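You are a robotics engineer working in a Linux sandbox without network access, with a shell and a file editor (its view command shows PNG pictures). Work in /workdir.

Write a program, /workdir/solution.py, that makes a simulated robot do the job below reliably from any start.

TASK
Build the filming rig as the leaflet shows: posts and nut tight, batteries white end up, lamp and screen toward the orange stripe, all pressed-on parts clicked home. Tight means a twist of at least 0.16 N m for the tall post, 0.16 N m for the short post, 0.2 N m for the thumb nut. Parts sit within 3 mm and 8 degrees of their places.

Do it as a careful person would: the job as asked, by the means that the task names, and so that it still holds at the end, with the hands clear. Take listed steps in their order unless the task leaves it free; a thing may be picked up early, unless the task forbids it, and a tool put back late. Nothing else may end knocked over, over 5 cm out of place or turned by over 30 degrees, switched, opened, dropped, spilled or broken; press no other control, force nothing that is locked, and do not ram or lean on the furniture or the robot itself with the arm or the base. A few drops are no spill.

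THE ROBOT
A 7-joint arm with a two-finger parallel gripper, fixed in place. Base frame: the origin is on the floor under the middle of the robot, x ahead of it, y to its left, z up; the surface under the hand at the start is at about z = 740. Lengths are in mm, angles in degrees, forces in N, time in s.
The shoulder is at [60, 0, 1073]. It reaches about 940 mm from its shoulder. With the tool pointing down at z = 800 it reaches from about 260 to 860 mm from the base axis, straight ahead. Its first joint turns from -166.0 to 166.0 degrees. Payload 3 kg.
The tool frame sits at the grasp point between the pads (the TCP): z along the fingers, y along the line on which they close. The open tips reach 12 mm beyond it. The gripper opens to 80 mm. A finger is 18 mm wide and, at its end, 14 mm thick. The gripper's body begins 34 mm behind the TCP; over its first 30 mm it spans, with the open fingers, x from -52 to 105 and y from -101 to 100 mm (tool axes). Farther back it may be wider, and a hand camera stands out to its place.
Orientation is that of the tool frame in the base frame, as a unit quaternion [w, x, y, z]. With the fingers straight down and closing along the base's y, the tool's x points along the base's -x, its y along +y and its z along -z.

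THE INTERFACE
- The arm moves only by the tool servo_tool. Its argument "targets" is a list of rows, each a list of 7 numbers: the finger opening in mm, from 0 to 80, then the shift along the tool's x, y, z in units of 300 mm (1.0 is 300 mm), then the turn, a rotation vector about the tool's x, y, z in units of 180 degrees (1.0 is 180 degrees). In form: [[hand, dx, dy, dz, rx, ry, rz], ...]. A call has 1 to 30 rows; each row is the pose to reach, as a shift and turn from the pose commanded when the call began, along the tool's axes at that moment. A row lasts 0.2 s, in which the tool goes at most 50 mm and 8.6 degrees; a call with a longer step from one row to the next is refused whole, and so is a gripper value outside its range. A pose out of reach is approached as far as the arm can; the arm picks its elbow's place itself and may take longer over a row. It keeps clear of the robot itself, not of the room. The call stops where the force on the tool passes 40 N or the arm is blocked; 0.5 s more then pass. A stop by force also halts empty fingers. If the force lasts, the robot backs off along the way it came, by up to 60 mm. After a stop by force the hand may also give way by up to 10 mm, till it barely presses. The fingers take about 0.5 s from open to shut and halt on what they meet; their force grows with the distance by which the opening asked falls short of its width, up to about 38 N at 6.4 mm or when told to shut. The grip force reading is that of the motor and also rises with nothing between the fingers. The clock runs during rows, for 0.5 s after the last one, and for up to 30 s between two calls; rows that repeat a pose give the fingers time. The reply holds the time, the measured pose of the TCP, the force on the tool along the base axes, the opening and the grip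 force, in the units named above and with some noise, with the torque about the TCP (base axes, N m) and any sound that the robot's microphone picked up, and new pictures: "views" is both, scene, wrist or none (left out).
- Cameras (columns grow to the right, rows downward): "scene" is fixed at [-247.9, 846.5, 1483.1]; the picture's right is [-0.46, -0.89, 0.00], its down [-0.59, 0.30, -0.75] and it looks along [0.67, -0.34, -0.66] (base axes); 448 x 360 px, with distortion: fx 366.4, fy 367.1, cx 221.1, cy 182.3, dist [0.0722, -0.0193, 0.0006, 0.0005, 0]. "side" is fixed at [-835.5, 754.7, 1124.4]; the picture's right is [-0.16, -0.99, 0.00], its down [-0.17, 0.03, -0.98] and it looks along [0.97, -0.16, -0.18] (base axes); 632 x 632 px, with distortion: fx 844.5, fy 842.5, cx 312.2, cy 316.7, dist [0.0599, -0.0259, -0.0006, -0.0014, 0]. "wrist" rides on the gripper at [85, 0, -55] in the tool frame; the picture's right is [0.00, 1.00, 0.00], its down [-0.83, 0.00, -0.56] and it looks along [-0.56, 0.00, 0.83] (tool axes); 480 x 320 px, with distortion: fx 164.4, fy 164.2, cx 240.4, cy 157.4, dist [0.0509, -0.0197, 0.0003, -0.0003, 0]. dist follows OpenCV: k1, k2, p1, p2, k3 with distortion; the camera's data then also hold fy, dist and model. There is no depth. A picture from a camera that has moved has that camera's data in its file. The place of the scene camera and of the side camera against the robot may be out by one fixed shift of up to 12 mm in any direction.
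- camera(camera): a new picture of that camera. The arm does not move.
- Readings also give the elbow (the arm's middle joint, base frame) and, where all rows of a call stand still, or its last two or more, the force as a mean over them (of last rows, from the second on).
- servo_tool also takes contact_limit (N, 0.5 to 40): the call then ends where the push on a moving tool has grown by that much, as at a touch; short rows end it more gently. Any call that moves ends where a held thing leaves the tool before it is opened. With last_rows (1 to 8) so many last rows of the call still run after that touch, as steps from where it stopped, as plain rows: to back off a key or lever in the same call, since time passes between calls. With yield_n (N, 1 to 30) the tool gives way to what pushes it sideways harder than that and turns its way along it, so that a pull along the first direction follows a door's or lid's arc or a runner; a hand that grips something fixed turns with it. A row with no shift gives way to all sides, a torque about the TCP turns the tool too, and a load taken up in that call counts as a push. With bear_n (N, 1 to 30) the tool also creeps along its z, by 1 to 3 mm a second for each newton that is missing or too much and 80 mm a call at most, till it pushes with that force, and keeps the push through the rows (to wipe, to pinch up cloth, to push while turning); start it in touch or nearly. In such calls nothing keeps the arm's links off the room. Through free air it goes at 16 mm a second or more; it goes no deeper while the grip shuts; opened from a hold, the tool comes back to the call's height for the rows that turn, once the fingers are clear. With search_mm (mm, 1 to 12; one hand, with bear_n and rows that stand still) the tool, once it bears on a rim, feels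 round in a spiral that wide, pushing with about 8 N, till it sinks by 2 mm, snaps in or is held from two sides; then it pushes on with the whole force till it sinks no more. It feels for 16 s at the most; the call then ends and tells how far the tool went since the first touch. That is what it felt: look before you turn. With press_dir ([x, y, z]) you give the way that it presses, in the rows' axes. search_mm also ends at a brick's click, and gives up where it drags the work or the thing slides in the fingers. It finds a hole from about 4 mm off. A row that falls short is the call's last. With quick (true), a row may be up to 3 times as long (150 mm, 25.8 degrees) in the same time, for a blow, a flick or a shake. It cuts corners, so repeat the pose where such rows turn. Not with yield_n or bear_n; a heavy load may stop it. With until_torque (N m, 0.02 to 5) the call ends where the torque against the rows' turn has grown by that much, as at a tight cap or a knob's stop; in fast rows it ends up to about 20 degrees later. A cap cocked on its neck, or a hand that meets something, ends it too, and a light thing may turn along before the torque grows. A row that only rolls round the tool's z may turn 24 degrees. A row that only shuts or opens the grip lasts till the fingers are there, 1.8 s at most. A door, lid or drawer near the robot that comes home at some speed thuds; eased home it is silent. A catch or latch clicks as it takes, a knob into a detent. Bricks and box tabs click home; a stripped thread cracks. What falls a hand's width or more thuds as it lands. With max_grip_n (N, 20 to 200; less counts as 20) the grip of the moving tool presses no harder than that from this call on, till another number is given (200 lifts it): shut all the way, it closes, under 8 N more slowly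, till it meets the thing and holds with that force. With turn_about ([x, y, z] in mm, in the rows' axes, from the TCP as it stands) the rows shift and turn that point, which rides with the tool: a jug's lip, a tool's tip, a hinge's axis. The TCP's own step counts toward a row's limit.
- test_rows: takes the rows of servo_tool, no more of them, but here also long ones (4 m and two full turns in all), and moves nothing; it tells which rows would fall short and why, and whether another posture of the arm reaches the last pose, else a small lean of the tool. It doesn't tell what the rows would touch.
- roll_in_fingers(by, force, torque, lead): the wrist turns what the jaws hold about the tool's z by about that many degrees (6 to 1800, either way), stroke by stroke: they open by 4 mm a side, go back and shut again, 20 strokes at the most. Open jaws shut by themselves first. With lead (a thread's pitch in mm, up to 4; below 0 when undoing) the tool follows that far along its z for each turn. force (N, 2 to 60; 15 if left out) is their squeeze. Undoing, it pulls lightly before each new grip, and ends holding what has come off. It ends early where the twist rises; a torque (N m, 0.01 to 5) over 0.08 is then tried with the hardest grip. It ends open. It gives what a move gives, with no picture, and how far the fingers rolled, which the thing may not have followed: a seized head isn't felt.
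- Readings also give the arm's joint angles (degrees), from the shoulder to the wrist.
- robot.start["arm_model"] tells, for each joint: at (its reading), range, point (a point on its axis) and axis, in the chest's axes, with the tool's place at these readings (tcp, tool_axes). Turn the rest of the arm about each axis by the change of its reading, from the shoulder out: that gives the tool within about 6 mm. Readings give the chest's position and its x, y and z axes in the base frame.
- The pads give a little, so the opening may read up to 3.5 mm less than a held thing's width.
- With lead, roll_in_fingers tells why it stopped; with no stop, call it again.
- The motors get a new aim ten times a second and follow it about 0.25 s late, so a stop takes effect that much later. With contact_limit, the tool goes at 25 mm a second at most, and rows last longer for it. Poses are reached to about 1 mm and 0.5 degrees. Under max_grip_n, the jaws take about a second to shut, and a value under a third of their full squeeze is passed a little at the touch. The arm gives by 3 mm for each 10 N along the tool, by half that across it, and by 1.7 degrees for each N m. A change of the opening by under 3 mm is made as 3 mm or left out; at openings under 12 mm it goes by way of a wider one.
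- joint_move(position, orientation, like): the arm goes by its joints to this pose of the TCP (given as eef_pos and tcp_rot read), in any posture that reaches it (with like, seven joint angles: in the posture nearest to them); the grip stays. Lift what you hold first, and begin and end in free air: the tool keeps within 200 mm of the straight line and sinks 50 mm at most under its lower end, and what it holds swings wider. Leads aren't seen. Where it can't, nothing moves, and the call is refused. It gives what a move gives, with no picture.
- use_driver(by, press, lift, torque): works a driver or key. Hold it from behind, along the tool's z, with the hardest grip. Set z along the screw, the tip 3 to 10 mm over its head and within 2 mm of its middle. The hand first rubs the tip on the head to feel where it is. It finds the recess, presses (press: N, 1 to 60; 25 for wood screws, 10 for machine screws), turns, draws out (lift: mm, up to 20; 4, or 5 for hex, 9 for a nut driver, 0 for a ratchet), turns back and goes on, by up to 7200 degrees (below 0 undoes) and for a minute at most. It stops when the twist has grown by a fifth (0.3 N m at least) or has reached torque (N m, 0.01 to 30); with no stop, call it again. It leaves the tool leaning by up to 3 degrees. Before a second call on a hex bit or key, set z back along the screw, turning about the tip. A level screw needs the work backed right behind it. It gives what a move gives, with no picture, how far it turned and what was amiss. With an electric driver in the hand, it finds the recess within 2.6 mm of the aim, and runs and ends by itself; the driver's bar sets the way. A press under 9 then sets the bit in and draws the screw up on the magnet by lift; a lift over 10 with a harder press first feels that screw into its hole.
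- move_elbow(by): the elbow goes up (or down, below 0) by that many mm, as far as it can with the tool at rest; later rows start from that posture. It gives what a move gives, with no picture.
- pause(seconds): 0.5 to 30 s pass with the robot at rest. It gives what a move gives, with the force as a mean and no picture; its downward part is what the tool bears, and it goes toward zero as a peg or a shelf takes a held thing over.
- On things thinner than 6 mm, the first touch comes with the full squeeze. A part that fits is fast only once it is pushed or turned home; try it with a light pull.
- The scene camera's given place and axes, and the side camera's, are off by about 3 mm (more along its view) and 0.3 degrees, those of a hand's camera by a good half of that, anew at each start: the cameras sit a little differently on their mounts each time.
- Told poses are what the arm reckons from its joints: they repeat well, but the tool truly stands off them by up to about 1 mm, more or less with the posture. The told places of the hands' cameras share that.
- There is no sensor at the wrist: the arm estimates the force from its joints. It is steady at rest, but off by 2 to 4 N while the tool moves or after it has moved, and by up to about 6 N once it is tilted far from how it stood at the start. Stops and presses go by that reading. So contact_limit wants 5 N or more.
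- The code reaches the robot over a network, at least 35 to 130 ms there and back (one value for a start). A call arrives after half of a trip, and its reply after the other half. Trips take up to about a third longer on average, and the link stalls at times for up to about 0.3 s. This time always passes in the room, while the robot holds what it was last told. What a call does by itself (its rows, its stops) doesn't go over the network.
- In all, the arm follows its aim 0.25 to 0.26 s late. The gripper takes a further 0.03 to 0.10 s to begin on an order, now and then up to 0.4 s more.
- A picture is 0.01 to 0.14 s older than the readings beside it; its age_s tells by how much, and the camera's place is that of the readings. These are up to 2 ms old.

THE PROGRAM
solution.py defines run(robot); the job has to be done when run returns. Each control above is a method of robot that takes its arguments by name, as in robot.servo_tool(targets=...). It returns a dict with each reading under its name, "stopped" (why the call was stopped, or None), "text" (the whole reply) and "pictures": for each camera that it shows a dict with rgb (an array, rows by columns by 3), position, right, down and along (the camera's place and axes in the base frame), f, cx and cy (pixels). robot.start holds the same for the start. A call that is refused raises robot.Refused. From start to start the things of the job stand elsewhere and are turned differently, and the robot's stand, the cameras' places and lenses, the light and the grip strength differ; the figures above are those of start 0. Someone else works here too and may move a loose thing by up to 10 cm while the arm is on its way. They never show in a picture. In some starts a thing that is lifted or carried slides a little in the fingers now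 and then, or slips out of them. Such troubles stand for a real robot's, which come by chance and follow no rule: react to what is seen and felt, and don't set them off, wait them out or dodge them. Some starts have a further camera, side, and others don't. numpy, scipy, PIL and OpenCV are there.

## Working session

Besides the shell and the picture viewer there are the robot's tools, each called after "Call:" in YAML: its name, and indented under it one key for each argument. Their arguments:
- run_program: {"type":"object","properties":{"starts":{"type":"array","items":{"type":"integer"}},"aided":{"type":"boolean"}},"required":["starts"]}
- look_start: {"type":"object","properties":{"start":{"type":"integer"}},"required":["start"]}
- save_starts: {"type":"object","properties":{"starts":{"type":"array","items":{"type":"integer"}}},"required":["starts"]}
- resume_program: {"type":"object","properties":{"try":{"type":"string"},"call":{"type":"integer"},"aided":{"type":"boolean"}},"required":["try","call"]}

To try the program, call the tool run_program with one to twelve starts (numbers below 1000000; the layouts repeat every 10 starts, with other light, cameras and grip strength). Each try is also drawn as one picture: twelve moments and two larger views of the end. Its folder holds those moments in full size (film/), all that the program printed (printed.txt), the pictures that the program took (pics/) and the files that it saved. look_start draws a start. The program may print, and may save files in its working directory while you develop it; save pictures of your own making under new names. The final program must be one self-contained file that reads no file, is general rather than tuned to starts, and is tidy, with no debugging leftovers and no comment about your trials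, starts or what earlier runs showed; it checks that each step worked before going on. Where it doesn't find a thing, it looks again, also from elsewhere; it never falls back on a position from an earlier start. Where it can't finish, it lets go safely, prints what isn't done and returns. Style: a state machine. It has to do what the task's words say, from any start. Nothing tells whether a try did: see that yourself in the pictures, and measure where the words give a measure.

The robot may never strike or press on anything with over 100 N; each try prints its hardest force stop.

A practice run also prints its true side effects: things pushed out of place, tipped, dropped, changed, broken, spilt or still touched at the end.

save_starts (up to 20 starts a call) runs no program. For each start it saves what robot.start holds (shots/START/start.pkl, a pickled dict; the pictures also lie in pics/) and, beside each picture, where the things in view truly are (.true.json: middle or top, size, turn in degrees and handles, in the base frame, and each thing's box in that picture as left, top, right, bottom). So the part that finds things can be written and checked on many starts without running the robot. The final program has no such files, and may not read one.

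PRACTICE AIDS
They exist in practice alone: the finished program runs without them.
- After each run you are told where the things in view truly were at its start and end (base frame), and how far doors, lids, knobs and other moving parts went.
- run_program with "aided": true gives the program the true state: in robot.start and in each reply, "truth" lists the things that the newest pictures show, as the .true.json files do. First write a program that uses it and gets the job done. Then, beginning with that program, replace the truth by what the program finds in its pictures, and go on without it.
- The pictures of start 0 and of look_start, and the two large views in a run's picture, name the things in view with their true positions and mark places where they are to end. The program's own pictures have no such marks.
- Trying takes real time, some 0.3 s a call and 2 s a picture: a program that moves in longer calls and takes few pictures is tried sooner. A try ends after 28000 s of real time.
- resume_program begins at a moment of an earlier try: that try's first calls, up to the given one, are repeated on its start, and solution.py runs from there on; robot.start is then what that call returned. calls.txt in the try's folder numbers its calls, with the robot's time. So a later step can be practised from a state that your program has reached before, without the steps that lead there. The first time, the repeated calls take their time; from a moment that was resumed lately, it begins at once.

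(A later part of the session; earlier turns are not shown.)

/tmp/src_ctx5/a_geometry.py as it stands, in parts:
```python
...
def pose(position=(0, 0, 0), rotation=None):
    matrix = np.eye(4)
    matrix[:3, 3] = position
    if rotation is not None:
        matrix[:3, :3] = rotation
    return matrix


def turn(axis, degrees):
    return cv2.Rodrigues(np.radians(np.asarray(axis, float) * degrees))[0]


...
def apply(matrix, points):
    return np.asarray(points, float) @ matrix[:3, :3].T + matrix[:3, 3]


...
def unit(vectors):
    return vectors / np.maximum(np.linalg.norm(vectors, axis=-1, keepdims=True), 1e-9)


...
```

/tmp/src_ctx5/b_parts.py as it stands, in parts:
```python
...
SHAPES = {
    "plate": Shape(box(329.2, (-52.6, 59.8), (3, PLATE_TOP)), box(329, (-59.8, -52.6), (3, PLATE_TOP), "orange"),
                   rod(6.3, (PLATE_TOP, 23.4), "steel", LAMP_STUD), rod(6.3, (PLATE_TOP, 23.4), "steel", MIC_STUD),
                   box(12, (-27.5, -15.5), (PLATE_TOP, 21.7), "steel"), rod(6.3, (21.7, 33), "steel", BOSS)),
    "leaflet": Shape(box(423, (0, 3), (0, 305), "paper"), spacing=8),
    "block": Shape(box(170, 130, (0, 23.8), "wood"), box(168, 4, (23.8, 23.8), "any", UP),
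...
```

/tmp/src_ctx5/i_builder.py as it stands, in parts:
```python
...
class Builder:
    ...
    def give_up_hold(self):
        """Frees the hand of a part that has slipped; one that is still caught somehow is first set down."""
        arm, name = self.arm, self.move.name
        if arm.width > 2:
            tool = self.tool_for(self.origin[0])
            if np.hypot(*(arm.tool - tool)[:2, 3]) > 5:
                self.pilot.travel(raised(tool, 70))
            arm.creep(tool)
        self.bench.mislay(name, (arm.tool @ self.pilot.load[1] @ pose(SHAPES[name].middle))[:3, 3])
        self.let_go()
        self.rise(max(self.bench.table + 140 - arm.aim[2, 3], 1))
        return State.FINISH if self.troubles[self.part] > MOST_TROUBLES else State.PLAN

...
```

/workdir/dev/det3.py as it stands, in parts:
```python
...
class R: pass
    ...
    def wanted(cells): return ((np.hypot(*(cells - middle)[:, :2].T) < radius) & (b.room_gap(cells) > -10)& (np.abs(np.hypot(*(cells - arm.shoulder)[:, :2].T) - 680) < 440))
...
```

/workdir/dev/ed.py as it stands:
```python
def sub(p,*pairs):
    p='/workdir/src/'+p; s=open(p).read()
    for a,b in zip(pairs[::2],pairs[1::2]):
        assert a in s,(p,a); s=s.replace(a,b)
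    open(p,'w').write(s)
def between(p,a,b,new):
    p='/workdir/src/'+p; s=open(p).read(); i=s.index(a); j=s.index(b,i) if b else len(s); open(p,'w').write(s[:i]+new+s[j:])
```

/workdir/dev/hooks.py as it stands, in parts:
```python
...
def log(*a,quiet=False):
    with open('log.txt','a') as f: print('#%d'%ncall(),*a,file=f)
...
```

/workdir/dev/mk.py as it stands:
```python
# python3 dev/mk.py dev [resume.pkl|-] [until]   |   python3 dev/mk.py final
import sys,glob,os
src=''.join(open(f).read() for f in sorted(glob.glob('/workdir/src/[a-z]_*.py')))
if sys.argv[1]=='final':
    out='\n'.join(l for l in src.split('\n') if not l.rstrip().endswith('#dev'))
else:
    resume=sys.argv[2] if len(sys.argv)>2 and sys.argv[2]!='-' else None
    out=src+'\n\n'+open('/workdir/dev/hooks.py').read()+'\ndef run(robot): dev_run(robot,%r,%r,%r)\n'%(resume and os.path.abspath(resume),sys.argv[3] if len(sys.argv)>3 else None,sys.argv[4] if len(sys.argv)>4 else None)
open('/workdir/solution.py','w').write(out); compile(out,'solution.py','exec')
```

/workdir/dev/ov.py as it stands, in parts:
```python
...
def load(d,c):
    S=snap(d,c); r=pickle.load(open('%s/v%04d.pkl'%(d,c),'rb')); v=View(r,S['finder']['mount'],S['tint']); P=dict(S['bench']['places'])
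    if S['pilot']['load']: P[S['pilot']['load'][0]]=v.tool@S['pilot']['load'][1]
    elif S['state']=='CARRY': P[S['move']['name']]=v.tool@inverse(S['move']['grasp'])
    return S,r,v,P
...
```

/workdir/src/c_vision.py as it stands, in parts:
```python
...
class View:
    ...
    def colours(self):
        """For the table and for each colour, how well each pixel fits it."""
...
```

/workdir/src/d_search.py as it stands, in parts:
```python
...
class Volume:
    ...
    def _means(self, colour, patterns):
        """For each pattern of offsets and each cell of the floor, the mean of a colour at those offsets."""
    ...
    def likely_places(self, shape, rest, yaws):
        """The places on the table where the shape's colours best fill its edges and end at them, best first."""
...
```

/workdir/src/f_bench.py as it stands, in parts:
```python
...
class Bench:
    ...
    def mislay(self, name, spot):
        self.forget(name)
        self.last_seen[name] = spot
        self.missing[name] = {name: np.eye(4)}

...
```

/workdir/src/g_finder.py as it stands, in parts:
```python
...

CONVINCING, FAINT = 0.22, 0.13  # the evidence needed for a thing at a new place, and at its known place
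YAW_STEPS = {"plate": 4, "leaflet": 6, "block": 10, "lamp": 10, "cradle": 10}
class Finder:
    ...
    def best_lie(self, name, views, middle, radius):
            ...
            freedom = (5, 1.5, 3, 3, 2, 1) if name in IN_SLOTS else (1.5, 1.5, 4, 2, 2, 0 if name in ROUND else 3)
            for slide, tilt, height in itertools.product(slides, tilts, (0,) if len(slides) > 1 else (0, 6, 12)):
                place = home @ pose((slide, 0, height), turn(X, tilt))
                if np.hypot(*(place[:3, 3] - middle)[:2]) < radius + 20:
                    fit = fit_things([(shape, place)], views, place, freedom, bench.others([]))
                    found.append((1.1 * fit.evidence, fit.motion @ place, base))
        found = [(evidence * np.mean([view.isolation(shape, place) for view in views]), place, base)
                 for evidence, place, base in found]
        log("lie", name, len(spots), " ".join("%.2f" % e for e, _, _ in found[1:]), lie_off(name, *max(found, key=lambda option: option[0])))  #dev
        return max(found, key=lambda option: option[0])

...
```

```bash
cd /workdir; export OMP_NUM_THREADS=1 OPENBLAS_NUM_THREADS=1; sed -i 's/^CONVINCING, FAINT = 0.22, 0.13/CONVINCING, FAINT = 0.23, 0.13/' src/g_finder.py; time timeout 300 python3 /tmp/det51.py 038_start51; cat dev/plan.py dev/sum.py
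```

```text
51 plate .55#0 | leafl .82#0 | block .47#1 | lamp .65#2 | cradl .57#9 | nut .46#0 | short .42#0 | holde .58#0 | cover .71#0 | winds .41#0 | clamp .63#0 | tall  .65#0 | 23s
maxrss MB 472.38671875
# kinematic dry run of the planner on the saved layouts
exec(open('/workdir/dev/data.py').read())
class R: pass
def setup(s):
    st=pickle.load(open('runs/023_start%d/start.pkl'%s,'rb')); r=R(); r.start=st; arm=Arm(r); b=Bench(arm.shoulder)
    M,T=pickle.load(open('dev/cal.pkl','rb'))[s]; sc=View(st,np.eye(4),None,'scene'); b.note(sc)
    for q in readings('runs/023_start%d'%s)[:14]: b.note(View(q,M,sc.tint))
    T=dict(T); T['leaflet']=T['leaflet']@pose((0,-76,0))@LEANING; b.table=T['plate'][2,3]
    for n in LOOSE: b.regain(n,T[n])
    return arm,b
def dry(arm,b,quiet=False):
    pl=Planner(arm,b); pi=Pilot(arm,b); out=[]
    def do(m,t):
        P=b.places[m.name]; tool=P@m.grasp; g=m.goal@m.grasp
        lean=np.linalg.norm(attitude(tool)[1])
        bad={k:round(v) for k,v in m.costs.items() if v>3.5 and k not in('lean','reach','way')}
        if m.kind is not Kind.MOUNT or lean>1 or bad or m.costs['grip']: out.append('%s %s%s l%.0f%s'%(m.kind.name,m.name,' %.0f'%distance(P,m.goal) if m.kind is not Kind.MOUNT else '',lean,bad or ''))
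        if m.kind is Kind.DRAG:
            b.move(m.name,dragged(P,m.grasp[:3,3],m.goal[:3,3]-P[:3,3],pl.handles(m.name)[1])[-1]@inverse(P)); out[-1]+=' yaw %.0f'%wrap(yaw_of(b.places[m.name])-yaw_of(P))
        elif m.kind is Kind.PUSH: b.move(m.name,m.goal@inverse(P))
        if m.kind in(Kind.DRAG,Kind.PUSH): pl.drawn[m.name]=pl.drawn[m.name]@inverse(P)@b.places[m.name]
        else: b.put(m.name,b.seat(m.name) if m.kind is Kind.MOUNT else m.goal,STEPS[m.name].base if m.kind is Kind.MOUNT else None)
    for n in STEPS:
        for k in range(7):
            t=time.time(); m=pl.toward_mounting(n)
            if not m: out.append('FAIL '+n); return out
            do(m,time.time()-t)
            if m.kind is Kind.MOUNT: break
        else: out.append('FAIL loop '+n); return out
        if STEPS[n].joint=='screw':
            try: out.append('arc %.0f'%pl.screwing_arc(n)[1])
            except Trouble as e: out.append('FAIL '+str(e))
        v=pi.viewpoints(apply(b.places[n],(0,0,.8*SHAPES[n].high[2])),SHAPES[n].radius,2,[n])
        if len(v)<2: out.append('views %s %d'%(n,len(v)))
    while distance(b.places['block'],pl.home('block'))>25:
        m=pl.best(pl.pushes())
        if not m: out.append('FAIL push'); break
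        do(m,0)
    out.append('plate moved %.0f'%distance(b.places['plate'],pl.home('plate')))
    return out
if __name__=='__main__':
    for s in map(int,sys.argv[1:]):
        arm,b=setup(s); t=time.time(); print(s,'; '.join(dry(arm,b)),'%.0fs'%(time.time()-t),flush=True)
# summary of the notable lines of runs: python3 dev/sum.py 034
import sys,glob,re
for d in sorted(glob.glob('/workdir/runs/%s_start*'%sys.argv[1])):
    out=[]; last=''; part=''
    try: L=open(d+'/log.txt').read().split('\n')
    except OSError: print(d,'no log'); continue
    for i,l in enumerate(L):
        w=l.split(' ')
        if len(w)<2: continue
        k=w[1]
        if k=='MOVE': part=' '.join(w[2:5]).split('(')[0]
        if k in('PRINT','SLID','LOST','bare') or 'HEARD' in l and 'snap' not in l: out.append(l[:110])
        elif k=='lowered' and last=='lowered': out.append('%s %s again %s'%(w[0],part,' '.join(w[2:])))
        elif k=='pressed' and 'snap' not in l: out.append('%s %s no click %s'%(w[0],part,' '.join(w[2:])))
        elif k=='search' and int(w[0][1:])>45: out.append(l[:100])
        elif k in('refit','CHECK','held'):
            m=re.search(r'ERR\((\S+) (\S+) (-?[\d.]+)',l)
            if m and (max(abs(float(m[1])),abs(float(m[2])))>2.6 or abs(float(m[3]))>2.6): out.append(l[:120])
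        last=k
    print('---',d.split('/')[-1],[l for l in L if '==' in l][-1:]); print('\n'.join(out))
real	0m23.464s
user	0m22.592s
sys	0m0.876s
```

```bash
cd /workdir; export OMP_NUM_THREADS=1 OPENBLAS_NUM_THREADS=1; python3 - <<'E'
exec(open('/workdir/dev/ed.py').read())
between('d_search.py','    def _means(','    def likely_places(','''    def _add(self, scores, colour, patterns, weight):
        """Adds, for each pattern of offsets and each cell of the floor, the mean of a colour at those offsets."""
        cells = np.rint((patterns - 2 * Z) / self.STEPS).astype(int)
        margin = np.abs(cells[..., :2]).max()
        padded = np.pad(np.float32(self.colours[colour]), ((0, 0), (margin, margin), (margin, margin)))
        padded *= weight / patterns.shape[1]
        for score, offsets in zip(scores, cells + (margin, margin, 0)):
            for x, y, layer in offsets:
                score += padded[np.clip(layer, 0, self.LAYERS - 1), x:x + self.size[0], y:y + self.size[1]]

''')
between('d_search.py','        scores, shares = 0, 0','        while scores.max() > 0.03','''        shares = {colour: count ** 0.5 for colour, count in Counter(colours[usable]).items() if colour != "any"}
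        scores = np.zeros((len(yaws), *self.size), np.float32)
        for (colour, share), (side, sign) in itertools.product(shares.items(), ((inner, 1), (outer, -0.8))):
            chosen = np.random.default_rng(0).permutation(side[usable & (colours == colour)])[:70]
            patterns = np.array([chosen @ turn(Z, yaw).T for yaw in yaws])
            self._add(scores, colour, patterns, sign * share / sum(shares.values()))
        scores[:, ~self.wanted.reshape(self.size)] = -1
''')
E
python3 /tmp/det51b.py 038_start51 | tail -8
```

```text
plate .55#0 | leafl .82#0 | 
 s1 205 306

 noted 276 306

 cal 276 306
block .47#1 | lamp .65#2 | cradl .57#9 | nut .46#0 | short .42#0 | holde .58#0 | cover .71#0 | winds .41#0 | clamp .63#0 | tall  .65#0 | 24s
maxrss MB 339.38671875
```

```bash
cd /workdir; export OMP_NUM_THREADS=1 OPENBLAS_NUM_THREADS=1; python3 - <<'E'
exec(open('/workdir/dev/ed.py').read())
sub('i_builder.py','''        self.bench.mislay(name, (arm.tool @ self.pilot.load[1] @ pose(SHAPES[name].middle))[:3, 3])
''','''        here = apply(arm.tool @ self.pilot.load[1], SHAPES[name].middle)
        back = self.origin[0][:3, 3] - here
        self.bench.mislay(name, here + unit(back) * min(np.linalg.norm(back) / 2, 60))
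''')
sub('g_finder.py','log("lie", name, len(spots),','log("lie", name, len(spots), "(%d %d r%d)" % (*middle[:2], radius),')
E
python3 dev/mk.py dev
```

```text
(no output)
```

Call:
run_program:
  starts: [60,61,62,63,64,65,67,68,69]
  aided: true

```text
start 60: the program ran to its end; ended at 1408 s after 567 calls; force stops 0; side effects: none; picture: runs/039_start60/film.png
truly, at the start (base frame, mm): rig plate middle [494.0, 590.0, 757.0], turned -41.0 degrees; phone cradle middle [188.0, 840.0, 788.0], turned -18.0 degrees; smartphone middle [778.0, 441.0, 781.0], turned -46.0 degrees; microphone middle [746.0, 340.0, 795.0], turned -46.0 degrees; lamp filter middle [744.0, 407.0, 790.0], turned -46.0 degrees; battery middle [670.0, 419.0, 770.0], turned -46.0 degrees; battery middle [704.0, 383.0, 770.0], turned -46.0 degrees; tall post middle [308.0, 758.0, 776.0], turned 128.0 degrees; short post middle [467.0, 385.0, 764.0], turned 115.0 degrees; thumb nut middle [343.0, 506.0, 749.0], turned 169.0 degrees; video lamp middle [348.0, 834.0, 777.0], turned -63.0 degrees; battery cover middle [249.0, 557.0, 749.0], turned -57.0 degrees; top clamp middle [423.0, 461.0, 751.0], turned -35.0 degrees; microphone holder middle [566.0, 308.0, 762.0], turned -35.0 degrees; windscreen middle [698.0, 268.0, 762.0], turned -76.0 degrees
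truly, at the end (base frame, mm): rig plate middle [494.0, 590.0, 757.0], turned -41.0 degrees; phone cradle middle [492.0, 588.0, 799.0], turned -41.0 degrees; smartphone middle [507.0, 605.0, 798.0], turned -41.0 degrees; microphone middle [602.0, 508.0, 855.0], turned -11.0 degrees; lamp filter middle [385.0, 670.0, 861.0], turned -41.0 degrees; battery middle [389.0, 700.0, 873.0], turned -13.0 degrees; battery middle [414.0, 679.0, 873.0], turned 49.0 degrees; tall post middle [399.0, 687.0, 788.0], turned 119.0 degrees; short post middle [602.0, 509.0, 775.0], turned 120.0 degrees; thumb nut middle [480.0, 574.0, 772.0], turned -74.0 degrees; video lamp middle [397.0, 684.0, 849.0], turned -41.0 degrees; battery cover middle [402.0, 690.0, 896.0], turned -42.0 degrees; top clamp middle [510.0, 608.0, 838.0], turned -40.0 degrees; microphone holder middle [602.0, 509.0, 809.0], turned -17.0 degrees; windscreen middle [602.0, 508.0, 899.0], turned -58.0 degrees
The rig is built.

start 61: the program ran to its end; ended at 1525 s after 626 calls; force stops 0; side effects: none; picture: runs/039_start61/film.png
truly, at the start (base frame, mm): rig plate middle [515.0, 620.0, 757.0], turned -61.0 degrees; phone cradle middle [151.0, 801.0, 788.0], turned -86.0 degrees; smartphone middle [813.0, 439.0, 781.0], turned -51.0 degrees; microphone middle [772.0, 342.0, 795.0], turned -51.0 degrees; lamp filter middle [775.0, 409.0, 790.0], turned -51.0 degrees; battery middle [703.0, 427.0, 770.0], turned -51.0 degrees; battery middle [734.0, 388.0, 770.0], turned -51.0 degrees; tall post middle [252.0, 750.0, 776.0], turned 121.0 degrees; short post middle [422.0, 368.0, 764.0], turned 156.0 degrees; thumb nut middle [331.0, 487.0, 749.0], turned 156.0 degrees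; video lamp middle [378.0, 834.0, 777.0], turned -52.0 degrees; battery cover middle [201.0, 653.0, 749.0], turned -44.0 degrees; top clamp middle [431.0, 498.0, 751.0], turned -63.0 degrees; microphone holder middle [605.0, 401.0, 762.0], turned -29.0 degrees; windscreen middle [710.0, 293.0, 762.0], turned -10.0 degrees
truly, at the end (base frame, mm): rig plate middle [501.0, 584.0, 757.0], turned -50.0 degrees; phone cradle middle [499.0, 582.0, 799.0], turned -50.0 degrees; smartphone middle [516.0, 598.0, 798.0], turned -49.0 degrees; microphone middle [595.0, 488.0, 855.0], turned -34.0 degrees; lamp filter middle [405.0, 679.0, 861.0], turned -50.0 degrees; battery middle [413.0, 709.0, 873.0], turned 40.0 degrees; battery middle [434.0, 684.0, 873.0], turned 35.0 degrees; tall post middle [421.0, 694.0, 788.0], turned 105.0 degrees; short post middle [596.0, 488.0, 775.0], turned 153.0 degrees; thumb nut middle [484.0, 570.0, 772.0], turned -92.0 degrees; video lamp middle [418.0, 691.0, 849.0], turned -50.0 degrees; battery cover middle [424.0, 696.0, 896.0], turned -51.0 degrees; top clamp middle [519.0, 600.0, 838.0], turned -49.0 degrees; microphone holder middle [596.0, 488.0, 809.0], turned -19.0 degrees; windscreen middle [595.0, 488.0, 899.0], turned 2.0 degrees
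filter, insert: the filter did not go in
The rig is built.

start 62: the program ran to its end; ended at 121 s after 47 calls; force stops 0; side effects: none; picture: runs/039_start62/film.png
truly, at the start (base frame, mm): rig plate middle [473.0, 589.0, 757.0], turned -43.0 degrees; phone cradle middle [172.0, 745.0, 788.0], turned -71.0 degrees; smartphone middle [743.0, 474.0, 781.0], turned -42.0 degrees; microphone middle [717.0, 372.0, 795.0], turned -42.0 degrees; lamp filter middle [710.0, 438.0, 790.0], turned -42.0 degrees; battery middle [636.0, 446.0, 770.0], turned -42.0 degrees; battery middle [673.0, 412.0, 770.0], turned -42.0 degrees; tall post middle [452.0, 772.0, 776.0], turned 120.0 degrees; short post middle [563.0, 322.0, 764.0], turned 105.0 degrees; thumb nut middle [323.0, 544.0, 749.0], turned 131.0 degrees; video lamp middle [353.0, 820.0, 777.0], turned -59.0 degrees; battery cover middle [278.0, 792.0, 749.0], turned -25.0 degrees; top clamp middle [412.0, 458.0, 751.0], turned -47.0 degrees; microphone holder middle [632.0, 339.0, 762.0], turned -32.0 degrees; windscreen middle [668.0, 204.0, 762.0], turned -49.0 degrees
truly, at the end (base frame, mm): rig plate middle [473.0, 589.0, 757.0], turned -43.0 degrees; phone cradle middle [172.0, 745.0, 788.0], turned -71.0 degrees; smartphone middle [743.0, 474.0, 781.0], turned -42.0 degrees; microphone middle [717.0, 372.0, 795.0], turned -42.0 degrees; lamp filter middle [710.0, 438.0, 790.0], turned -42.0 degrees; battery middle [636.0, 446.0, 770.0], turned -42.0 degrees; battery middle [673.0, 412.0, 770.0], turned -42.0 degrees; tall post middle [452.0, 772.0, 776.0], turned 120.0 degrees; short post middle [563.0, 322.0, 764.0], turned 105.0 degrees; thumb nut middle [323.0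, 544.0, 749.0], turned 131.0 degrees; video lamp middle [353.0, 820.0, 777.0], turned -59.0 degrees; battery cover middle [278.0, 792.0, 749.0], turned -25.0 degrees; top clamp middle [412.0, 458.0, 751.0], turned -47.0 degrees; microphone holder middle [632.0, 339.0, 762.0], turned -32.0 degrees; windscreen middle [668.0, 204.0, 762.0], turned -49.0 degrees
tall post, plan: no way to go on was found
tall post, plan: no way to go on was found
tall post, plan: no way to go on was found
tall post, plan: no way to go on was found
tall post, plan: no way to go on was found
tall post, plan: no way to go on was found
Not done: tall post, short post, cradle, nut, lamp, holder, left battery, right battery, filter, cover, phone, microphone, windscreen, clamp

start 63: the program ran to its end; ended at 2032 s after 969 calls; force stops 4, the hardest at 41 N; side effects: none; picture: runs/039_start63/film.png
truly, at the start (base frame, mm): rig plate middle [511.0, 604.0, 757.0], turned -39.0 degrees; phone cradle middle [233.0, 826.0, 788.0], turned -95.0 degrees; smartphone middle [817.0, 451.0, 781.0], turned -53.0 degrees; microphone middle [773.0, 355.0, 795.0], turned -53.0 degrees; lamp filter middle [779.0, 422.0, 790.0], turned -53.0 degrees; battery middle [706.0, 443.0, 770.0], turned -53.0 degrees; battery middle [737.0, 403.0, 770.0], turned -53.0 degrees; tall post middle [291.0, 740.0, 776.0], turned 133.0 degrees; short post middle [510.0, 305.0, 764.0], turned 115.0 degrees; thumb nut middle [322.0, 546.0, 749.0], turned 145.0 degrees; video lamp middle [381.0, 827.0, 777.0], turned -19.0 degrees; battery cover middle [327.0, 615.0, 749.0], turned -52.0 degrees; top clamp middle [387.0, 520.0, 751.0], turned -34.0 degrees; microphone holder middle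 [540.0, 404.0, 762.0], turned -70.0 degrees; windscreen middle [613.0, 359.0, 762.0], turned -83.0 degrees
truly, at the end (base frame, mm): rig plate middle [505.0, 597.0, 757.0], turned -39.0 degrees; phone cradle middle [503.0, 594.0, 799.0], turned -39.0 degrees; smartphone middle [518.0, 613.0, 798.0], turned -39.0 degrees; microphone middle [616.0, 520.0, 855.0], turned -14.0 degrees; lamp filter middle [393.0, 673.0, 861.0], turned -39.0 degrees; battery middle [396.0, 703.0, 873.0], turned 6.0 degrees; battery middle [421.0, 683.0, 873.0], turned 27.0 degrees; tall post middle [407.0, 690.0, 788.0], turned 126.0 degrees; short post middle [616.0, 519.0, 775.0], turned 121.0 degrees; thumb nut middle [491.0, 580.0, 772.0], turned -91.0 degrees; video lamp middle [404.0, 687.0, 849.0], turned -39.0 degrees; battery cover middle [409.0, 693.0, 896.0], turned -41.0 degrees; top clamp middle [403.0, 465.0, 751.0], turned -30.0 degrees; microphone holder middle [616.0, 519.0, 809.0], turned -77.0 degrees; windscreen middle [616.0, 520.0, 899.0], turned -39.0 degrees
clamp, press: the clamp did not click
clamp, press: the clamp did not click
clamp, press: the clamp did not click
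clamp, insert: the clamp did not go in
clamp, insert: the clamp did not go in
clamp, press: the clamp did not click
Not done: clamp

start 64: the program ran to its end; ended at 1630 s after 654 calls; force stops 0; side effects: none; picture: runs/039_start64/film.png
truly, at the start (base frame, mm): rig plate middle [530.0, 577.0, 757.0], turned -40.0 degrees; phone cradle middle [183.0, 769.0, 788.0], turned -78.0 degrees; smartphone middle [788.0, 418.0, 781.0], turned -56.0 degrees; microphone middle [739.0, 324.0, 795.0], turned -56.0 degrees; lamp filter middle [748.0, 391.0, 790.0], turned -56.0 degrees; battery middle [677.0, 415.0, 770.0], turned -56.0 degrees; battery middle [705.0, 374.0, 770.0], turned -56.0 degrees; tall post middle [426.0, 786.0, 776.0], turned 131.0 degrees; short post middle [477.0, 420.0, 764.0], turned 170.0 degrees; thumb nut middle [332.0, 511.0, 749.0], turned 136.0 degrees; video lamp middle [353.0, 835.0, 777.0], turned -21.0 degrees; battery cover middle [353.0, 725.0, 749.0], turned -39.0 degrees; top clamp middle [431.0, 455.0, 751.0], turned -77.0 degrees; microphone holder middle [482.0, 351.0, 762.0], turned -61.0 degrees; windscreen middle [572.0, 229.0, 762.0], turned -36.0 degrees
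truly, at the end (base frame, mm): rig plate middle [530.0, 577.0, 757.0], turned -40.0 degrees; phone cradle middle [529.0, 575.0, 799.0], turned -40.0 degrees; smartphone middle [544.0, 594.0, 798.0], turned -40.0 degrees; microphone middle [640.0, 499.0, 855.0], turned -39.0 degrees; lamp filter middle [418.0, 655.0, 861.0], turned -40.0 degrees; battery middle [422.0, 684.0, 873.0], turned 48.0 degrees; battery middle [448.0, 664.0, 873.0], turned 49.0 degrees; tall post middle [432.0, 671.0, 788.0], turned 114.0 degrees; short post middle [640.0, 499.0, 775.0], turned -166.0 degrees; thumb nut middle [516.0, 560.0, 772.0], turned -102.0 degrees; video lamp middle [430.0, 668.0, 849.0], turned -40.0 degrees; battery cover middle [435.0, 674.0, 896.0], turned -36.0 degrees; top clamp middle [546.0, 596.0, 838.0], turned -40.0 degrees; microphone holder middle [640.0, 499.0, 809.0], turned -72.0 degrees; windscreen middle [640.0, 499.0, 899.0], turned -31.0 degrees
The rig is built.

start 65: the program ran to its end; ended at 583 s after 222 calls; force stops 1, the hardest at 40 N; side effects: none; picture: runs/039_start65/film.png
truly, at the start (base frame, mm): rig plate middle [508.0, 594.0, 757.0], turned -52.0 degrees; phone cradle middle [193.0, 822.0, 788.0], turned -55.0 degrees; smartphone middle [810.0, 438.0, 781.0], turned -38.0 degrees; microphone middle [792.0, 334.0, 795.0], turned -38.0 degrees; lamp filter middle [780.0, 400.0, 790.0], turned -38.0 degrees; battery middle [705.0, 401.0, 770.0], turned -38.0 degrees; battery middle [745.0, 371.0, 770.0], turned -38.0 degrees; tall post middle [315.0, 687.0, 776.0], turned 123.0 degrees; short post middle [552.0, 375.0, 764.0], turned 145.0 degrees; thumb nut middle [325.0, 550.0, 749.0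], turned 155.0 degrees; video lamp middle [355.0, 826.0, 777.0], turned -34.0 degrees; battery cover middle [211.0, 642.0, 749.0], turned -45.0 degrees; top clamp middle [431.0, 485.0, 751.0], turned -46.0 degrees; microphone holder middle [453.0, 328.0, 762.0], turned -34.0 degrees; windscreen middle [641.0, 189.0, 762.0], turned -48.0 degrees
truly, at the end (base frame, mm): rig plate middle [510.0, 547.0, 757.0], turned -58.0 degrees; phone cradle middle [193.0, 822.0, 788.0], turned -55.0 degrees; smartphone middle [810.0, 438.0, 781.0], turned -38.0 degrees; microphone middle [792.0, 334.0, 795.0], turned -38.0 degrees; lamp filter middle [780.0, 400.0, 790.0], turned -38.0 degrees; battery middle [705.0, 401.0, 770.0], turned -38.0 degrees; battery middle [745.0, 371.0, 770.0], turned -38.0 degrees; tall post middle [447.0, 666.0, 788.0], turned 97.0 degrees; short post middle [595.0, 375.0, 753.0], turned 40.0 degrees; thumb nut middle [325.0, 550.0, 749.0], turned 155.0 degrees; video lamp middle [355.0, 826.0, 777.0], turned -34.0 degrees; battery cover middle [211.0, 642.0, 749.0], turned -45.0 degrees; top clamp middle [431.0, 485.0, 751.0], turned -46.0 degrees; microphone holder middle [453.0, 328.0, 762.0], turned -34.0 degrees; windscreen middle [641.0, 189.0, 762.0], turned -48.0 degrees
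short post, insert: the short post did not go in
short post, insert: the short post did not go in
short post, put_back: the arm was stopped on its way: stopped in row 3: the force on the tool passed its limit at 40 N (the readings are from after the stop); the commanded pose is now the measured one
short post, align: the rig is not where it was
short post, plan: the arm was stopped on its way: out of reach
short post, plan: the arm was stopped on its way: out of reach
Not done: short post, cradle, nut, lamp, holder, left battery, right battery, filter, cover, phone, microphone, windscreen, clamp

start 67: the program ran to its end; ended at 1351 s after 509 calls; force stops 0; side effects: none; picture: runs/039_start67/film.png
truly, at the start (base frame, mm): rig plate middle [660.0, 150.0, 757.0], turned -90.0 degrees; phone cradle middle [604.0, 525.0, 788.0], turned -86.0 degrees; smartphone middle [804.0, -194.0, 781.0], turned -59.0 degrees; microphone middle [751.0, -285.0, 795.0], turned -59.0 degrees; lamp filter middle [763.0, -219.0, 790.0], turned -59.0 degrees; battery middle [694.0, -191.0, 770.0], turned -59.0 degrees; battery middle [720.0, -233.0, 770.0], turned -59.0 degrees; tall post middle [602.0, 363.0, 776.0], turned 99.0 degrees; short post middle [386.0, 18.0, 764.0], turned 84.0 degrees; thumb nut middle [475.0, 265.0, 749.0], turned 78.0 degrees; video lamp middle [675.0, 383.0, 777.0], turned -106.0 degrees; battery cover middle [497.0, 347.0, 749.0], turned -123.0 degrees; top clamp middle [542.0, 236.0, 751.0], turned -107.0 degrees; microphone holder middle [536.0, -109.0, 762.0], turned -85.0 degrees; windscreen middle [410.0, -151.0, 762.0], turned -70.0 degrees
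truly, at the end (base frame, mm): rig plate middle [659.0, 149.0, 757.0], turned -90.0 degrees; phone cradle middle [657.0, 149.0, 799.0], turned -90.0 degrees; smartphone middle [679.0, 149.0, 798.0], turned -89.0 degrees; microphone middle [669.0, 14.0, 855.0], turned -30.0 degrees; lamp filter middle [647.0, 284.0, 861.0], turned -90.0 degrees; battery middle [672.0, 300.0, 873.0], turned -15.0 degrees; battery middle [673.0, 268.0, 873.0], turned 0.0 degrees; tall post middle [669.0, 284.0, 788.0], turned 100.0 degrees; short post middle [669.0, 14.0, 775.0], turned 88.0 degrees; thumb nut middle [637.0, 149.0, 772.0], turned 177.0 degrees; video lamp middle [665.0, 284.0, 849.0], turned -90.0 degrees; battery cover middle [673.0, 284.0, 896.0], turned -90.0 degrees; top clamp middle [684.0, 149.0, 838.0], turned -89.0 degrees; microphone holder middle [669.0, 14.0, 809.0], turned -70.0 degrees; windscreen middle [669.0, 14.0, 899.0], turned -40.0 degrees; leaflet middle [859.0, 162.0, 873.0], turned -92.0 degrees
The rig is built.

start 68: the program ran to its end; ended at 1507 s after 590 calls; force stops 0; side effects: none; picture: runs/039_start68/film.png
truly, at the start (base frame, mm): rig plate middle [507.0, 581.0, 757.0], turned -39.0 degrees; phone cradle middle [277.0, 845.0, 788.0], turned -39.0 degrees; smartphone middle [792.0, 447.0, 781.0], turned -43.0 degrees; microphone middle [765.0, 345.0, 795.0], turned -43.0 degrees; lamp filter middle [759.0, 412.0, 790.0], turned -43.0 degrees; battery middle [685.0, 420.0, 770.0], turned -43.0 degrees; battery middle [721.0, 386.0, 770.0], turned -43.0 degrees; tall post middle [340.0, 701.0, 776.0], turned 127.0 degrees; short post middle [472.0, 318.0, 764.0], turned 106.0 degrees; thumb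 nut middle [311.0, 541.0, 749.0], turned 99.0 degrees; video lamp middle [368.0, 794.0, 777.0], turned -49.0 degrees; battery cover middle [269.0, 594.0, 749.0], turned -56.0 degrees; top clamp middle [471.0, 445.0, 751.0], turned -64.0 degrees; microphone holder middle [592.0, 298.0, 762.0], turned -31.0 degrees; windscreen middle [652.0, 335.0, 762.0], turned -62.0 degrees
truly, at the end (base frame, mm): rig plate middle [506.0, 581.0, 757.0], turned -39.0 degrees; phone cradle middle [505.0, 579.0, 799.0], turned -39.0 degrees; smartphone middle [519.0, 597.0, 798.0], turned -39.0 degrees; microphone middle [616.0, 503.0, 855.0], turned -39.0 degrees; lamp filter middle [395.0, 657.0, 861.0], turned -39.0 degrees; battery middle [398.0, 687.0, 873.0], turned 51.0 degrees; battery middle [423.0, 667.0, 873.0], turned 52.0 degrees; tall post middle [408.0, 674.0, 788.0], turned 120.0 degrees; short post middle [617.0, 503.0, 775.0], turned 98.0 degrees; thumb nut middle [492.0, 564.0, 772.0], turned -153.0 degrees; video lamp middle [406.0, 671.0, 849.0], turned -39.0 degrees; battery cover middle [411.0, 677.0, 896.0], turned -41.0 degrees; top clamp middle [522.0, 600.0, 838.0], turned -39.0 degrees; microphone holder middle [617.0, 503.0, 809.0], turned -26.0 degrees; windscreen middle [616.0, 503.0, 899.0], turned -59.0 degrees
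The rig is built.

start 69: the program ran to its end; ended at 1579 s after 675 calls; force stops 0; side effects: none; picture: runs/039_start69/film.png
truly, at the start (base frame, mm): rig plate middle [515.0, 628.0, 757.0], turned -48.0 degrees; phone cradle middle [166.0, 841.0, 788.0], turned -22.0 degrees; smartphone middle [801.0, 413.0, 781.0], turned -59.0 degrees; microphone middle [748.0, 322.0, 795.0], turned -59.0 degrees; lamp filter middle [760.0, 388.0, 790.0], turned -59.0 degrees; battery middle [691.0, 416.0, 770.0], turned -59.0 degrees; battery middle [716.0, 373.0, 770.0], turned -59.0 degrees; tall post middle [344.0, 743.0, 776.0], turned 152.0 degrees; short post middle [544.0, 307.0, 764.0], turned 135.0 degrees; thumb nut middle [276.0, 573.0, 749.0], turned 158.0 degrees; video lamp middle [370.0, 821.0, 777.0], turned -41.0 degrees; battery cover middle [212.0, 614.0, 749.0], turned -15.0 degrees; top clamp middle [426.0, 435.0, 751.0], turned -58.0 degrees; microphone holder middle [608.0, 323.0, 762.0], turned -52.0 degrees; windscreen middle [680.0, 266.0, 762.0], turned -31.0 degrees
truly, at the end (base frame, mm): rig plate middle [514.0, 597.0, 757.0], turned -39.0 degrees; phone cradle middle [513.0, 595.0, 799.0], turned -38.0 degrees; smartphone middle [527.0, 612.0, 798.0], turned -39.0 degrees; microphone middle [625.0, 520.0, 855.0], turned -23.0 degrees; lamp filter middle [402.0, 673.0, 861.0], turned -39.0 degrees; battery middle [405.0, 703.0, 873.0], turned -12.0 degrees; battery middle [431.0, 683.0, 873.0], turned 53.0 degrees; tall post middle [416.0, 690.0, 788.0], turned 144.0 degrees; short post middle [625.0, 520.0, 775.0], turned 145.0 degrees; thumb nut middle [500.0, 580.0, 772.0], turned -94.0 degrees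; video lamp middle [413.0, 687.0, 849.0], turned -39.0 degrees; battery cover middle [418.0, 693.0, 896.0], turned -41.0 degrees; top clamp middle [529.0, 616.0, 838.0], turned -39.0 degrees; microphone holder middle [625.0, 520.0, 809.0], turned -45.0 degrees; windscreen middle [625.0, 520.0, 899.0], turned -26.0 degrees
filter, insert: the filter did not go in
cover, grip: the fingers did not get the cover
The rig is built.
```

```bash
cd /workdir; python3 dev/sum.py 039 | cut -c1-150
```

```text
--- 039_start60 ['#566 == FINISH block real 786s sim 1403']
#53 SLID tall post ERR(-0.1 -1.1 1.7)
#566 refit block s0.15 n750 c0.89 d(1.6 -4.6 0.0|-0.0 -0.0 -2.1) ERR(0.2 7.6 0.7 y-5.8)
#567 PRINT The rig is built.
--- 039_start61 ['#625 == FINISH block real 844s sim 1520']
#387 MOUNT left battery again [-0.7 -1.5 -0.5] [-0.  0.  2.]
#417 refit filter s0.30 n125 c0.84 d(-0.2 0.2 0.0|-0.0 0.0 -0.0) ERR(1.5 3.3 -0.0 y0.1 t6/0)
#426 held filter s0.49 n110 c0.88 d(2.0 0.1 -2.9|-0.1 0.7 0.1) s0 0.46 w25.3 ERR(3.2 2.3 0.1 y-0.1 t6/0)
#439 MOUNT filter  again [-0.1  1.9 42.1] [1. 1. 0.]
#442 MOUNT filter  again [-0.1  1.9 42.3] [ 3.  4. -1.]
#445 MOUNT filter  again [ 0.9  1.9 41.6] [ 3.  4. -2.]
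#448 MOUNT filter  again [ 1.  -0.8 41.9] [ 2.  4. -1.]
#452 MOUNT filter  again [-0.5 -0.7 39.3] [1. 2. 0.]
#456 MOUNT filter  again [-0.7  2.4 26. ] [2. 1. 0.]
#456 PRINT filter, insert: the filter did not go in
#459 held filter s0.54 n112 c0.90 d(3.2 0.3 -3.5|-0.2 2.1 -0.2) s0 0.11 w25.3 ERR(4.6 4.2 -0.3 y-0.7 t3/0)
#459 SLID filter ERR(0.7 1.5 3.2 y-0.6 t3/2)
#600 MOUNT clamp  again [ 1.5  1.6 -2. ] [ 1. -1.  2.]
#626 PRINT The rig is built.
--- 039_start62 ['#45 == FINISH tall post real 193s sim 85']
#45 PRINT tall post, plan: no way to go on was found
#45 PRINT tall post, plan: no way to go on was found
#45 PRINT tall post, plan: no way to go on was found
#45 PRINT tall post, plan: no way to go on was found
#45 PRINT tall post, plan: no way to go on was found
#45 PRINT tall post, plan: no way to go on was found
#47 PRINT Not done: tall post, short post, cradle, nut, lamp, holder, left battery, right battery, filter, cov
--- 039_start63 ['#968 == FINISH clamp real 1417s sim 2027']
#47 bare lamp 0.36 ERR(-0.5 0.2 1.2 y0.1)
#155 bare clamp 1.00 ERR(-18.2 51.6 0.7 y-3.2)
#159 refit clamp s0.00 n320 c0.00 d(0.0 0.0 0.0|0.0 0.0 0.0) ERR(-18.2 51.6 0.7 y-3.2)
#165 search clamp 0.46:0.43 0.45 0.13 0.13 0.02 0.01 0.01 0.03 0.01 0.02 0.01 0.01 ERR(-0.7 0.4 0.7 
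#411 SLID filter ERR(-0.2 0.5 -0.9 y0.3 t0/2)
#547 MOUNT clamp  again [-1.8  5.8  8.7] [ 1. -0.  6.]
#549 MOUNT clamp  again [ 0.7 11.1  4.1] [3. 5. 4.]
#555 MOUNT clamp  no click 11.0 [ 1.3 11.   5.6] [ 0.  2. 28.] None
#566 MOUNT clamp  no click 17.0 [ 1.7 11.   6.2] [3. 5. 5.] None
#575 MOUNT clamp  no click 13.0 [ 1.6 10.6  5.9] [16. 20. 26.] None
#584 MOUNT clamp  no click 13.0 [ 1.4 10.1  5.9] [16. 17. 27.] None
#593 MOUNT clamp  no click 13.0 [1.3 9.8 6. ] [17. 16. 27.] None
#602 MOUNT clamp  no click 13.0 [0.9 9.5 5.9] [19. 20. 27.] None
#611 MOUNT clamp  no click 13.0 [1.1 9.  5.8] [20. 24. 27.] None
#620 MOUNT clamp  no click 13.0 [1.2 8.7 5.9] [15. 21. 27.] None
#622 PRINT clamp, press: the clamp did not click
#632 MOUNT clamp  again [2.7 6.  8.5] [1. 1. 4.]
#634 MOUNT clamp  again [ 1.  11.8  3.5] [-1. -0.  9.]
#640 MOUNT clamp  no click 11.0 [ 1.6 11.9  5.4] [-7. -8. 29.] None
#651 MOUNT clamp  no click 17.0 [ 0.9 10.9  5.7] [15. 18. 28.] None
#661 MOUNT clamp  no click 15.0 [ 1.  10.5  5.7] [13. 17. 29.] None
#671 MOUNT clamp  no click 15.0 [ 1.2 10.3  5.8] [13. 14. 29.] None
#681 MOUNT clamp  no click 15.0 [ 1.  10.   5.8] [14. 14. 27.] None
#692 MOUNT clamp  no click 17.0 [0.7 9.5 5.8] [14. 14. 29.] None
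#703 MOUNT clamp  no click 17.0 [0.6 9.3 5.5] [16. 19. 29.] None
#713 MOUNT clamp  no click 15.0 [1.  8.9 5.8] [11. 17. 27.] None
#715 PRINT clamp, press: the clamp did not click
#719 held clamp s0.56 n84 c0.80 d(-0.5 -0.0 3.8|-0.0 0.4 -0.0) s0 0.24 w27.8 ERR(0.6 0.6 4.2 y0.1)
#719 SLID clamp ERR(1.0 0.3 0.4 y0.1)
#747 MOUNT clamp  again [0.7 5.8 9. ] [-0. -2.  4.]
#749 MOUNT clamp  again [ 1.9 10.8  4.1] [ 1. -0.  4.]
#754 MOUNT clamp  no click 9.0 [ 1.9 11.1  5.8] [-6. -8. 27.] None
#765 MOUNT clamp  no click 17.0 [0.8 9.9 6.3] [12. 14. 29.] None
#775 MOUNT clamp  no click 15.0 [1.2 9.8 6.1] [10. 12. 27.] None
#785 MOUNT clamp  no click 15.0 [1.1 9.5 6.1] [ 9.  9. 27.] None
#795 MOUNT clamp  no click 15.0 [0.6 9.2 6.2] [11. 10. 26.] None
#806 MOUNT clamp  no click 17.0 [0.7 9.1 6.3] [14. 13. 29.] None
#817 MOUNT clamp  no click 17.0 [0.8 8.9 6.1] [10. 14. 29.] None
#827 MOUNT clamp  no click 15.0 [1.  8.5 6.2] [ 8. 13. 27.] None
#829 PRINT clamp, press: the clamp did not click
#840 MOUNT clamp  again [-1.   4.2  8.8] [ 0. -2.  4.]
#842 MOUNT clamp  again [ 3.2 -0.3  8.7] [2. 2. 5.]
#842 PRINT clamp, insert: the clamp did not go in
#874 MOUNT clamp  again [-1.7  3.9  9.1] [1. 0. 5.]
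#876 MOUNT clamp  again [-4.7 -0.1  8.9] [2. 0. 5.]
#876 PRINT clamp, insert: the clamp did not go in
#887 MOUNT clamp  again [-1.3  1.2  9.1] [ 1. -0.  5.]
#889 MOUNT clamp  again [ 1.1 11.5  4.3] [-2.  0. 16.]
#892 MOUNT clamp  no click 5.0 [ 1.1 11.6  6.2] [-2. -3. 27.] None
#901 MOUNT clamp  no click 13.0 [ 1.  10.8  6.5] [20. 22. 27.] None
#910 MOUNT clamp  no click 13.0 [ 0.9 10.3  6. ] [15. 19. 28.] None
#919 MOUNT clamp  no click 13.0 [0.9 9.8 6.3] [15. 15. 29.] None
#928 MOUNT clamp  no click 13.0 [0.7 9.5 6.3] [18. 19. 28.] None
#937 MOUNT clamp  no click 13.0 [0.7 9.5 6.2] [20. 21. 28.] None
#946 MOUNT clamp  no click 13.0 [0.8 8.8 6.2] [18. 22. 28.] None
#955 MOUNT clamp  no click 13.0 [1.1 8.8 6.3] [14. 22. 29.] None
#957 PRINT clamp, press: the clamp did not click
#969 PRINT Not done: clamp
--- 039_start64 ['#653 == FINISH block real 835s sim 1625']
#46 bare cradle 0.30 ERR(-0.6 0.0 0.1 y0.1)
#46 refit cover s0.34 n187 c0.99 d(0.6 1.5 -0.0|-0.0 0.0 3.5) ERR(0.6 2.9 0.4 y3.7)
#55 SLID cover ERR(-0.4 -0.2 1.7 y2.5 t0/2)
#369 bare plate 0.39 ERR(-0.3 0.3 1.5 y0.4)
#511 refit cover s0.32 n186 c0.98 d(0.4 3.5 -0.0|-0.0 0.0 2.8) ERR(0.0 2.9 0.4 y4.1)
#583 CHECK microphone s0.51 n285 c0.59 d(-0.2 0.2 3.8|-0.0 0.0 -0.0) ERR(-0.1 0.6 3.0)
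#653 refit block s0.25 n735 c0.88 d(1.6 -1.5 -0.0|0.0 -0.0 -0.1) ERR(8.4 7.3 0.4 y0.4)
#654 PRINT The rig is built.
--- 039_start65 ['#221 == FINISH short post real 420s sim 579']
#47 refit plate s0.77 n150 c0.92 d(-0.1 -0.1 -0.0|0.0 0.0 0.1) ERR(-1.0 0.5 2.7 y-0.2)
#58 refit plate s0.76 n592 c0.84 d(-0.4 0.6 -0.0|-0.0 -0.0 -0.2) ERR(-0.9 1.5 2.7 y-0.3)
#68 refit plate s0.72 n226 c0.91 d(0.1 -0.0 -0.0|0.0 0.0 0.1) ERR(-0.8 1.4 2.7 y-0.2)
#103 refit plate s0.66 n584 c0.95 d(-0.2 0.2 -0.0|0.0 -0.0 -0.0) ERR(-0.1 0.7 2.7 y-0.3)
#114 held short post s0.10 n82 c0.60 d(0.3 0.1 0.6|-0.0 0.9 0.0) s0 0.13 w24.4 ERR(0.6 1.2 18.7)
#114 refit plate s0.55 n221 c0.66 d(-0.2 0.4 -0.0|-0.0 0.0 0.0) ERR(-0.2 1.1 2.7 y-0.3)
#122 MOUNT short post again [ 2.  -0.4 13.6] [-0. -2.  1.]
#124 MOUNT short post again [-0.1 -2.3 13.5] [ 1. -1.  1.]
#124 PRINT short post, insert: the short post did not go in
#127 held short post s0.11 n69 c0.55 d(1.2 0.0 -0.8|0.0 2.7 -0.0) s0 0.06 w24.2 ERR(1.8 2.1 15.9 t2/0)
#127 refit plate s0.35 n226 c0.61 d(0.8 -0.3 0.0|0.0 -0.0 0.2) ERR(0.6 1.8 -3.3 y0.9 t2/0)
#134 MOUNT short post again [ 2.9 -0.2 15. ] [ -0.  -1. -12.]
#136 MOUNT short post again [ 4.4 -0.6 15.2] [ -2.  -4. -10.]
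#136 PRINT short post, insert: the short post did not go in
#139 held short post s0.11 n73 c0.55 d(1.1 0.1 0.4|0.0 2.8 -0.0) s0 0.05 w24.2 ERR(3.1 1.5 16.1 t1/1)
#140 PRINT short post, put_back: the arm was stopped on its way: stopped in row 3: the force on the tool passe
#143 held short post s0.23 n31 c0.00 d(-1.1 -0.0 -4.2|-0.0 -0.3 0.0) s0 0.05 w10.5 ERR(12.8 11.0 27.7 t38/0)
#143 refit plate s0.10 n233 c0.38 d(0.1 -0.0 -0.0|0.0 0.0 -0.3) ERR(7.7 24.8 2.7 y7.6)
#143 PRINT short post, align: the rig is not where it was
#196 PRINT short post, plan: the arm was stopped on its way: out of reach
#221 PRINT short post, plan: the arm was stopped on its way: out of reach
#222 PRINT Not done: short post, cradle, nut, lamp, holder, left battery, right battery, filter, cover, phone,
--- 039_start67 ['#508 == FINISH block real 755s sim 1347']
#509 PRINT The rig is built.
--- 039_start68 ['#589 == FINISH block real 834s sim 1503']
#427 bare clamp 0.54 ERR(0.3 -0.4 0.5 y0.4)
#589 refit block s0.53 n797 c0.83 d(-5.6 -5.1 0.0|-0.0 -0.0 0.1) ERR(11.3 -10.9 0.3 y-0.3)
#590 PRINT The rig is built.
--- 039_start69 ['#674 == FINISH block real 883s sim 1575']
#289 CHECK nut s0.72 n92 c0.61 d(0.1 1.6 -3.7|-0.0 0.0 -0.0) ERR(0.9 0.6 -3.3)
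#421 refit filter s0.29 n124 c0.85 d(-0.1 0.1 0.0|-0.0 0.0 -0.0) ERR(1.3 3.4 -0.0 y0.4 t6/0)
#430 held filter s0.53 n111 c0.89 d(2.5 0.0 -3.7|0.0 0.8 -0.1) s0 0.42 w25.3 ERR(1.4 3.1 -0.3 y-0.3 t6/0)
#443 MOUNT filter  again [-0.   1.5 36.2] [ 3.  4. -0.]
#446 MOUNT filter  again [ 0.2  1.3 36.3] [ 3.  3. -0.]
#449 MOUNT filter  again [ 0.3  1.  36.4] [ 3.  2. -1.]
#452 MOUNT filter  again [ 0.4  1.  36.6] [ 3.  2. -1.]
#455 MOUNT filter  again [ 0.3  0.3 36.1] [ 5.  2. -2.]
#459 MOUNT filter  again [-0.9  0.7 30.9] [ 3.  0. -2.]
#459 PRINT filter, insert: the filter did not go in
#462 held filter s0.52 n111 c0.89 d(2.5 0.1 -3.3|-0.1 1.5 -0.1) s0 0.32 w25.2 ERR(2.9 3.7 0.3 y-0.4 t4/0)
#462 SLID filter ERR(0.4 1.1 3.6 y-0.4 t4/1)
#476 MOUNT filter  again [0.2 2.2 5.2] [6. 3. 1.]
#490 PRINT cover, grip: the fingers did not get the cover
#662 refit block s0.46 n770 c0.85 d(-6.0 -3.2 -0.0|-0.0 0.0 5.1) ERR(-9.0 12.3 -0.1 y0.6)
#664 refit block s0.60 n276 c0.98 d(0.1 1.0 0.0|0.0 -0.0 -0.2) ERR(-8.8 13.3 -0.1 y0.4)
#675 PRINT The rig is built.
```

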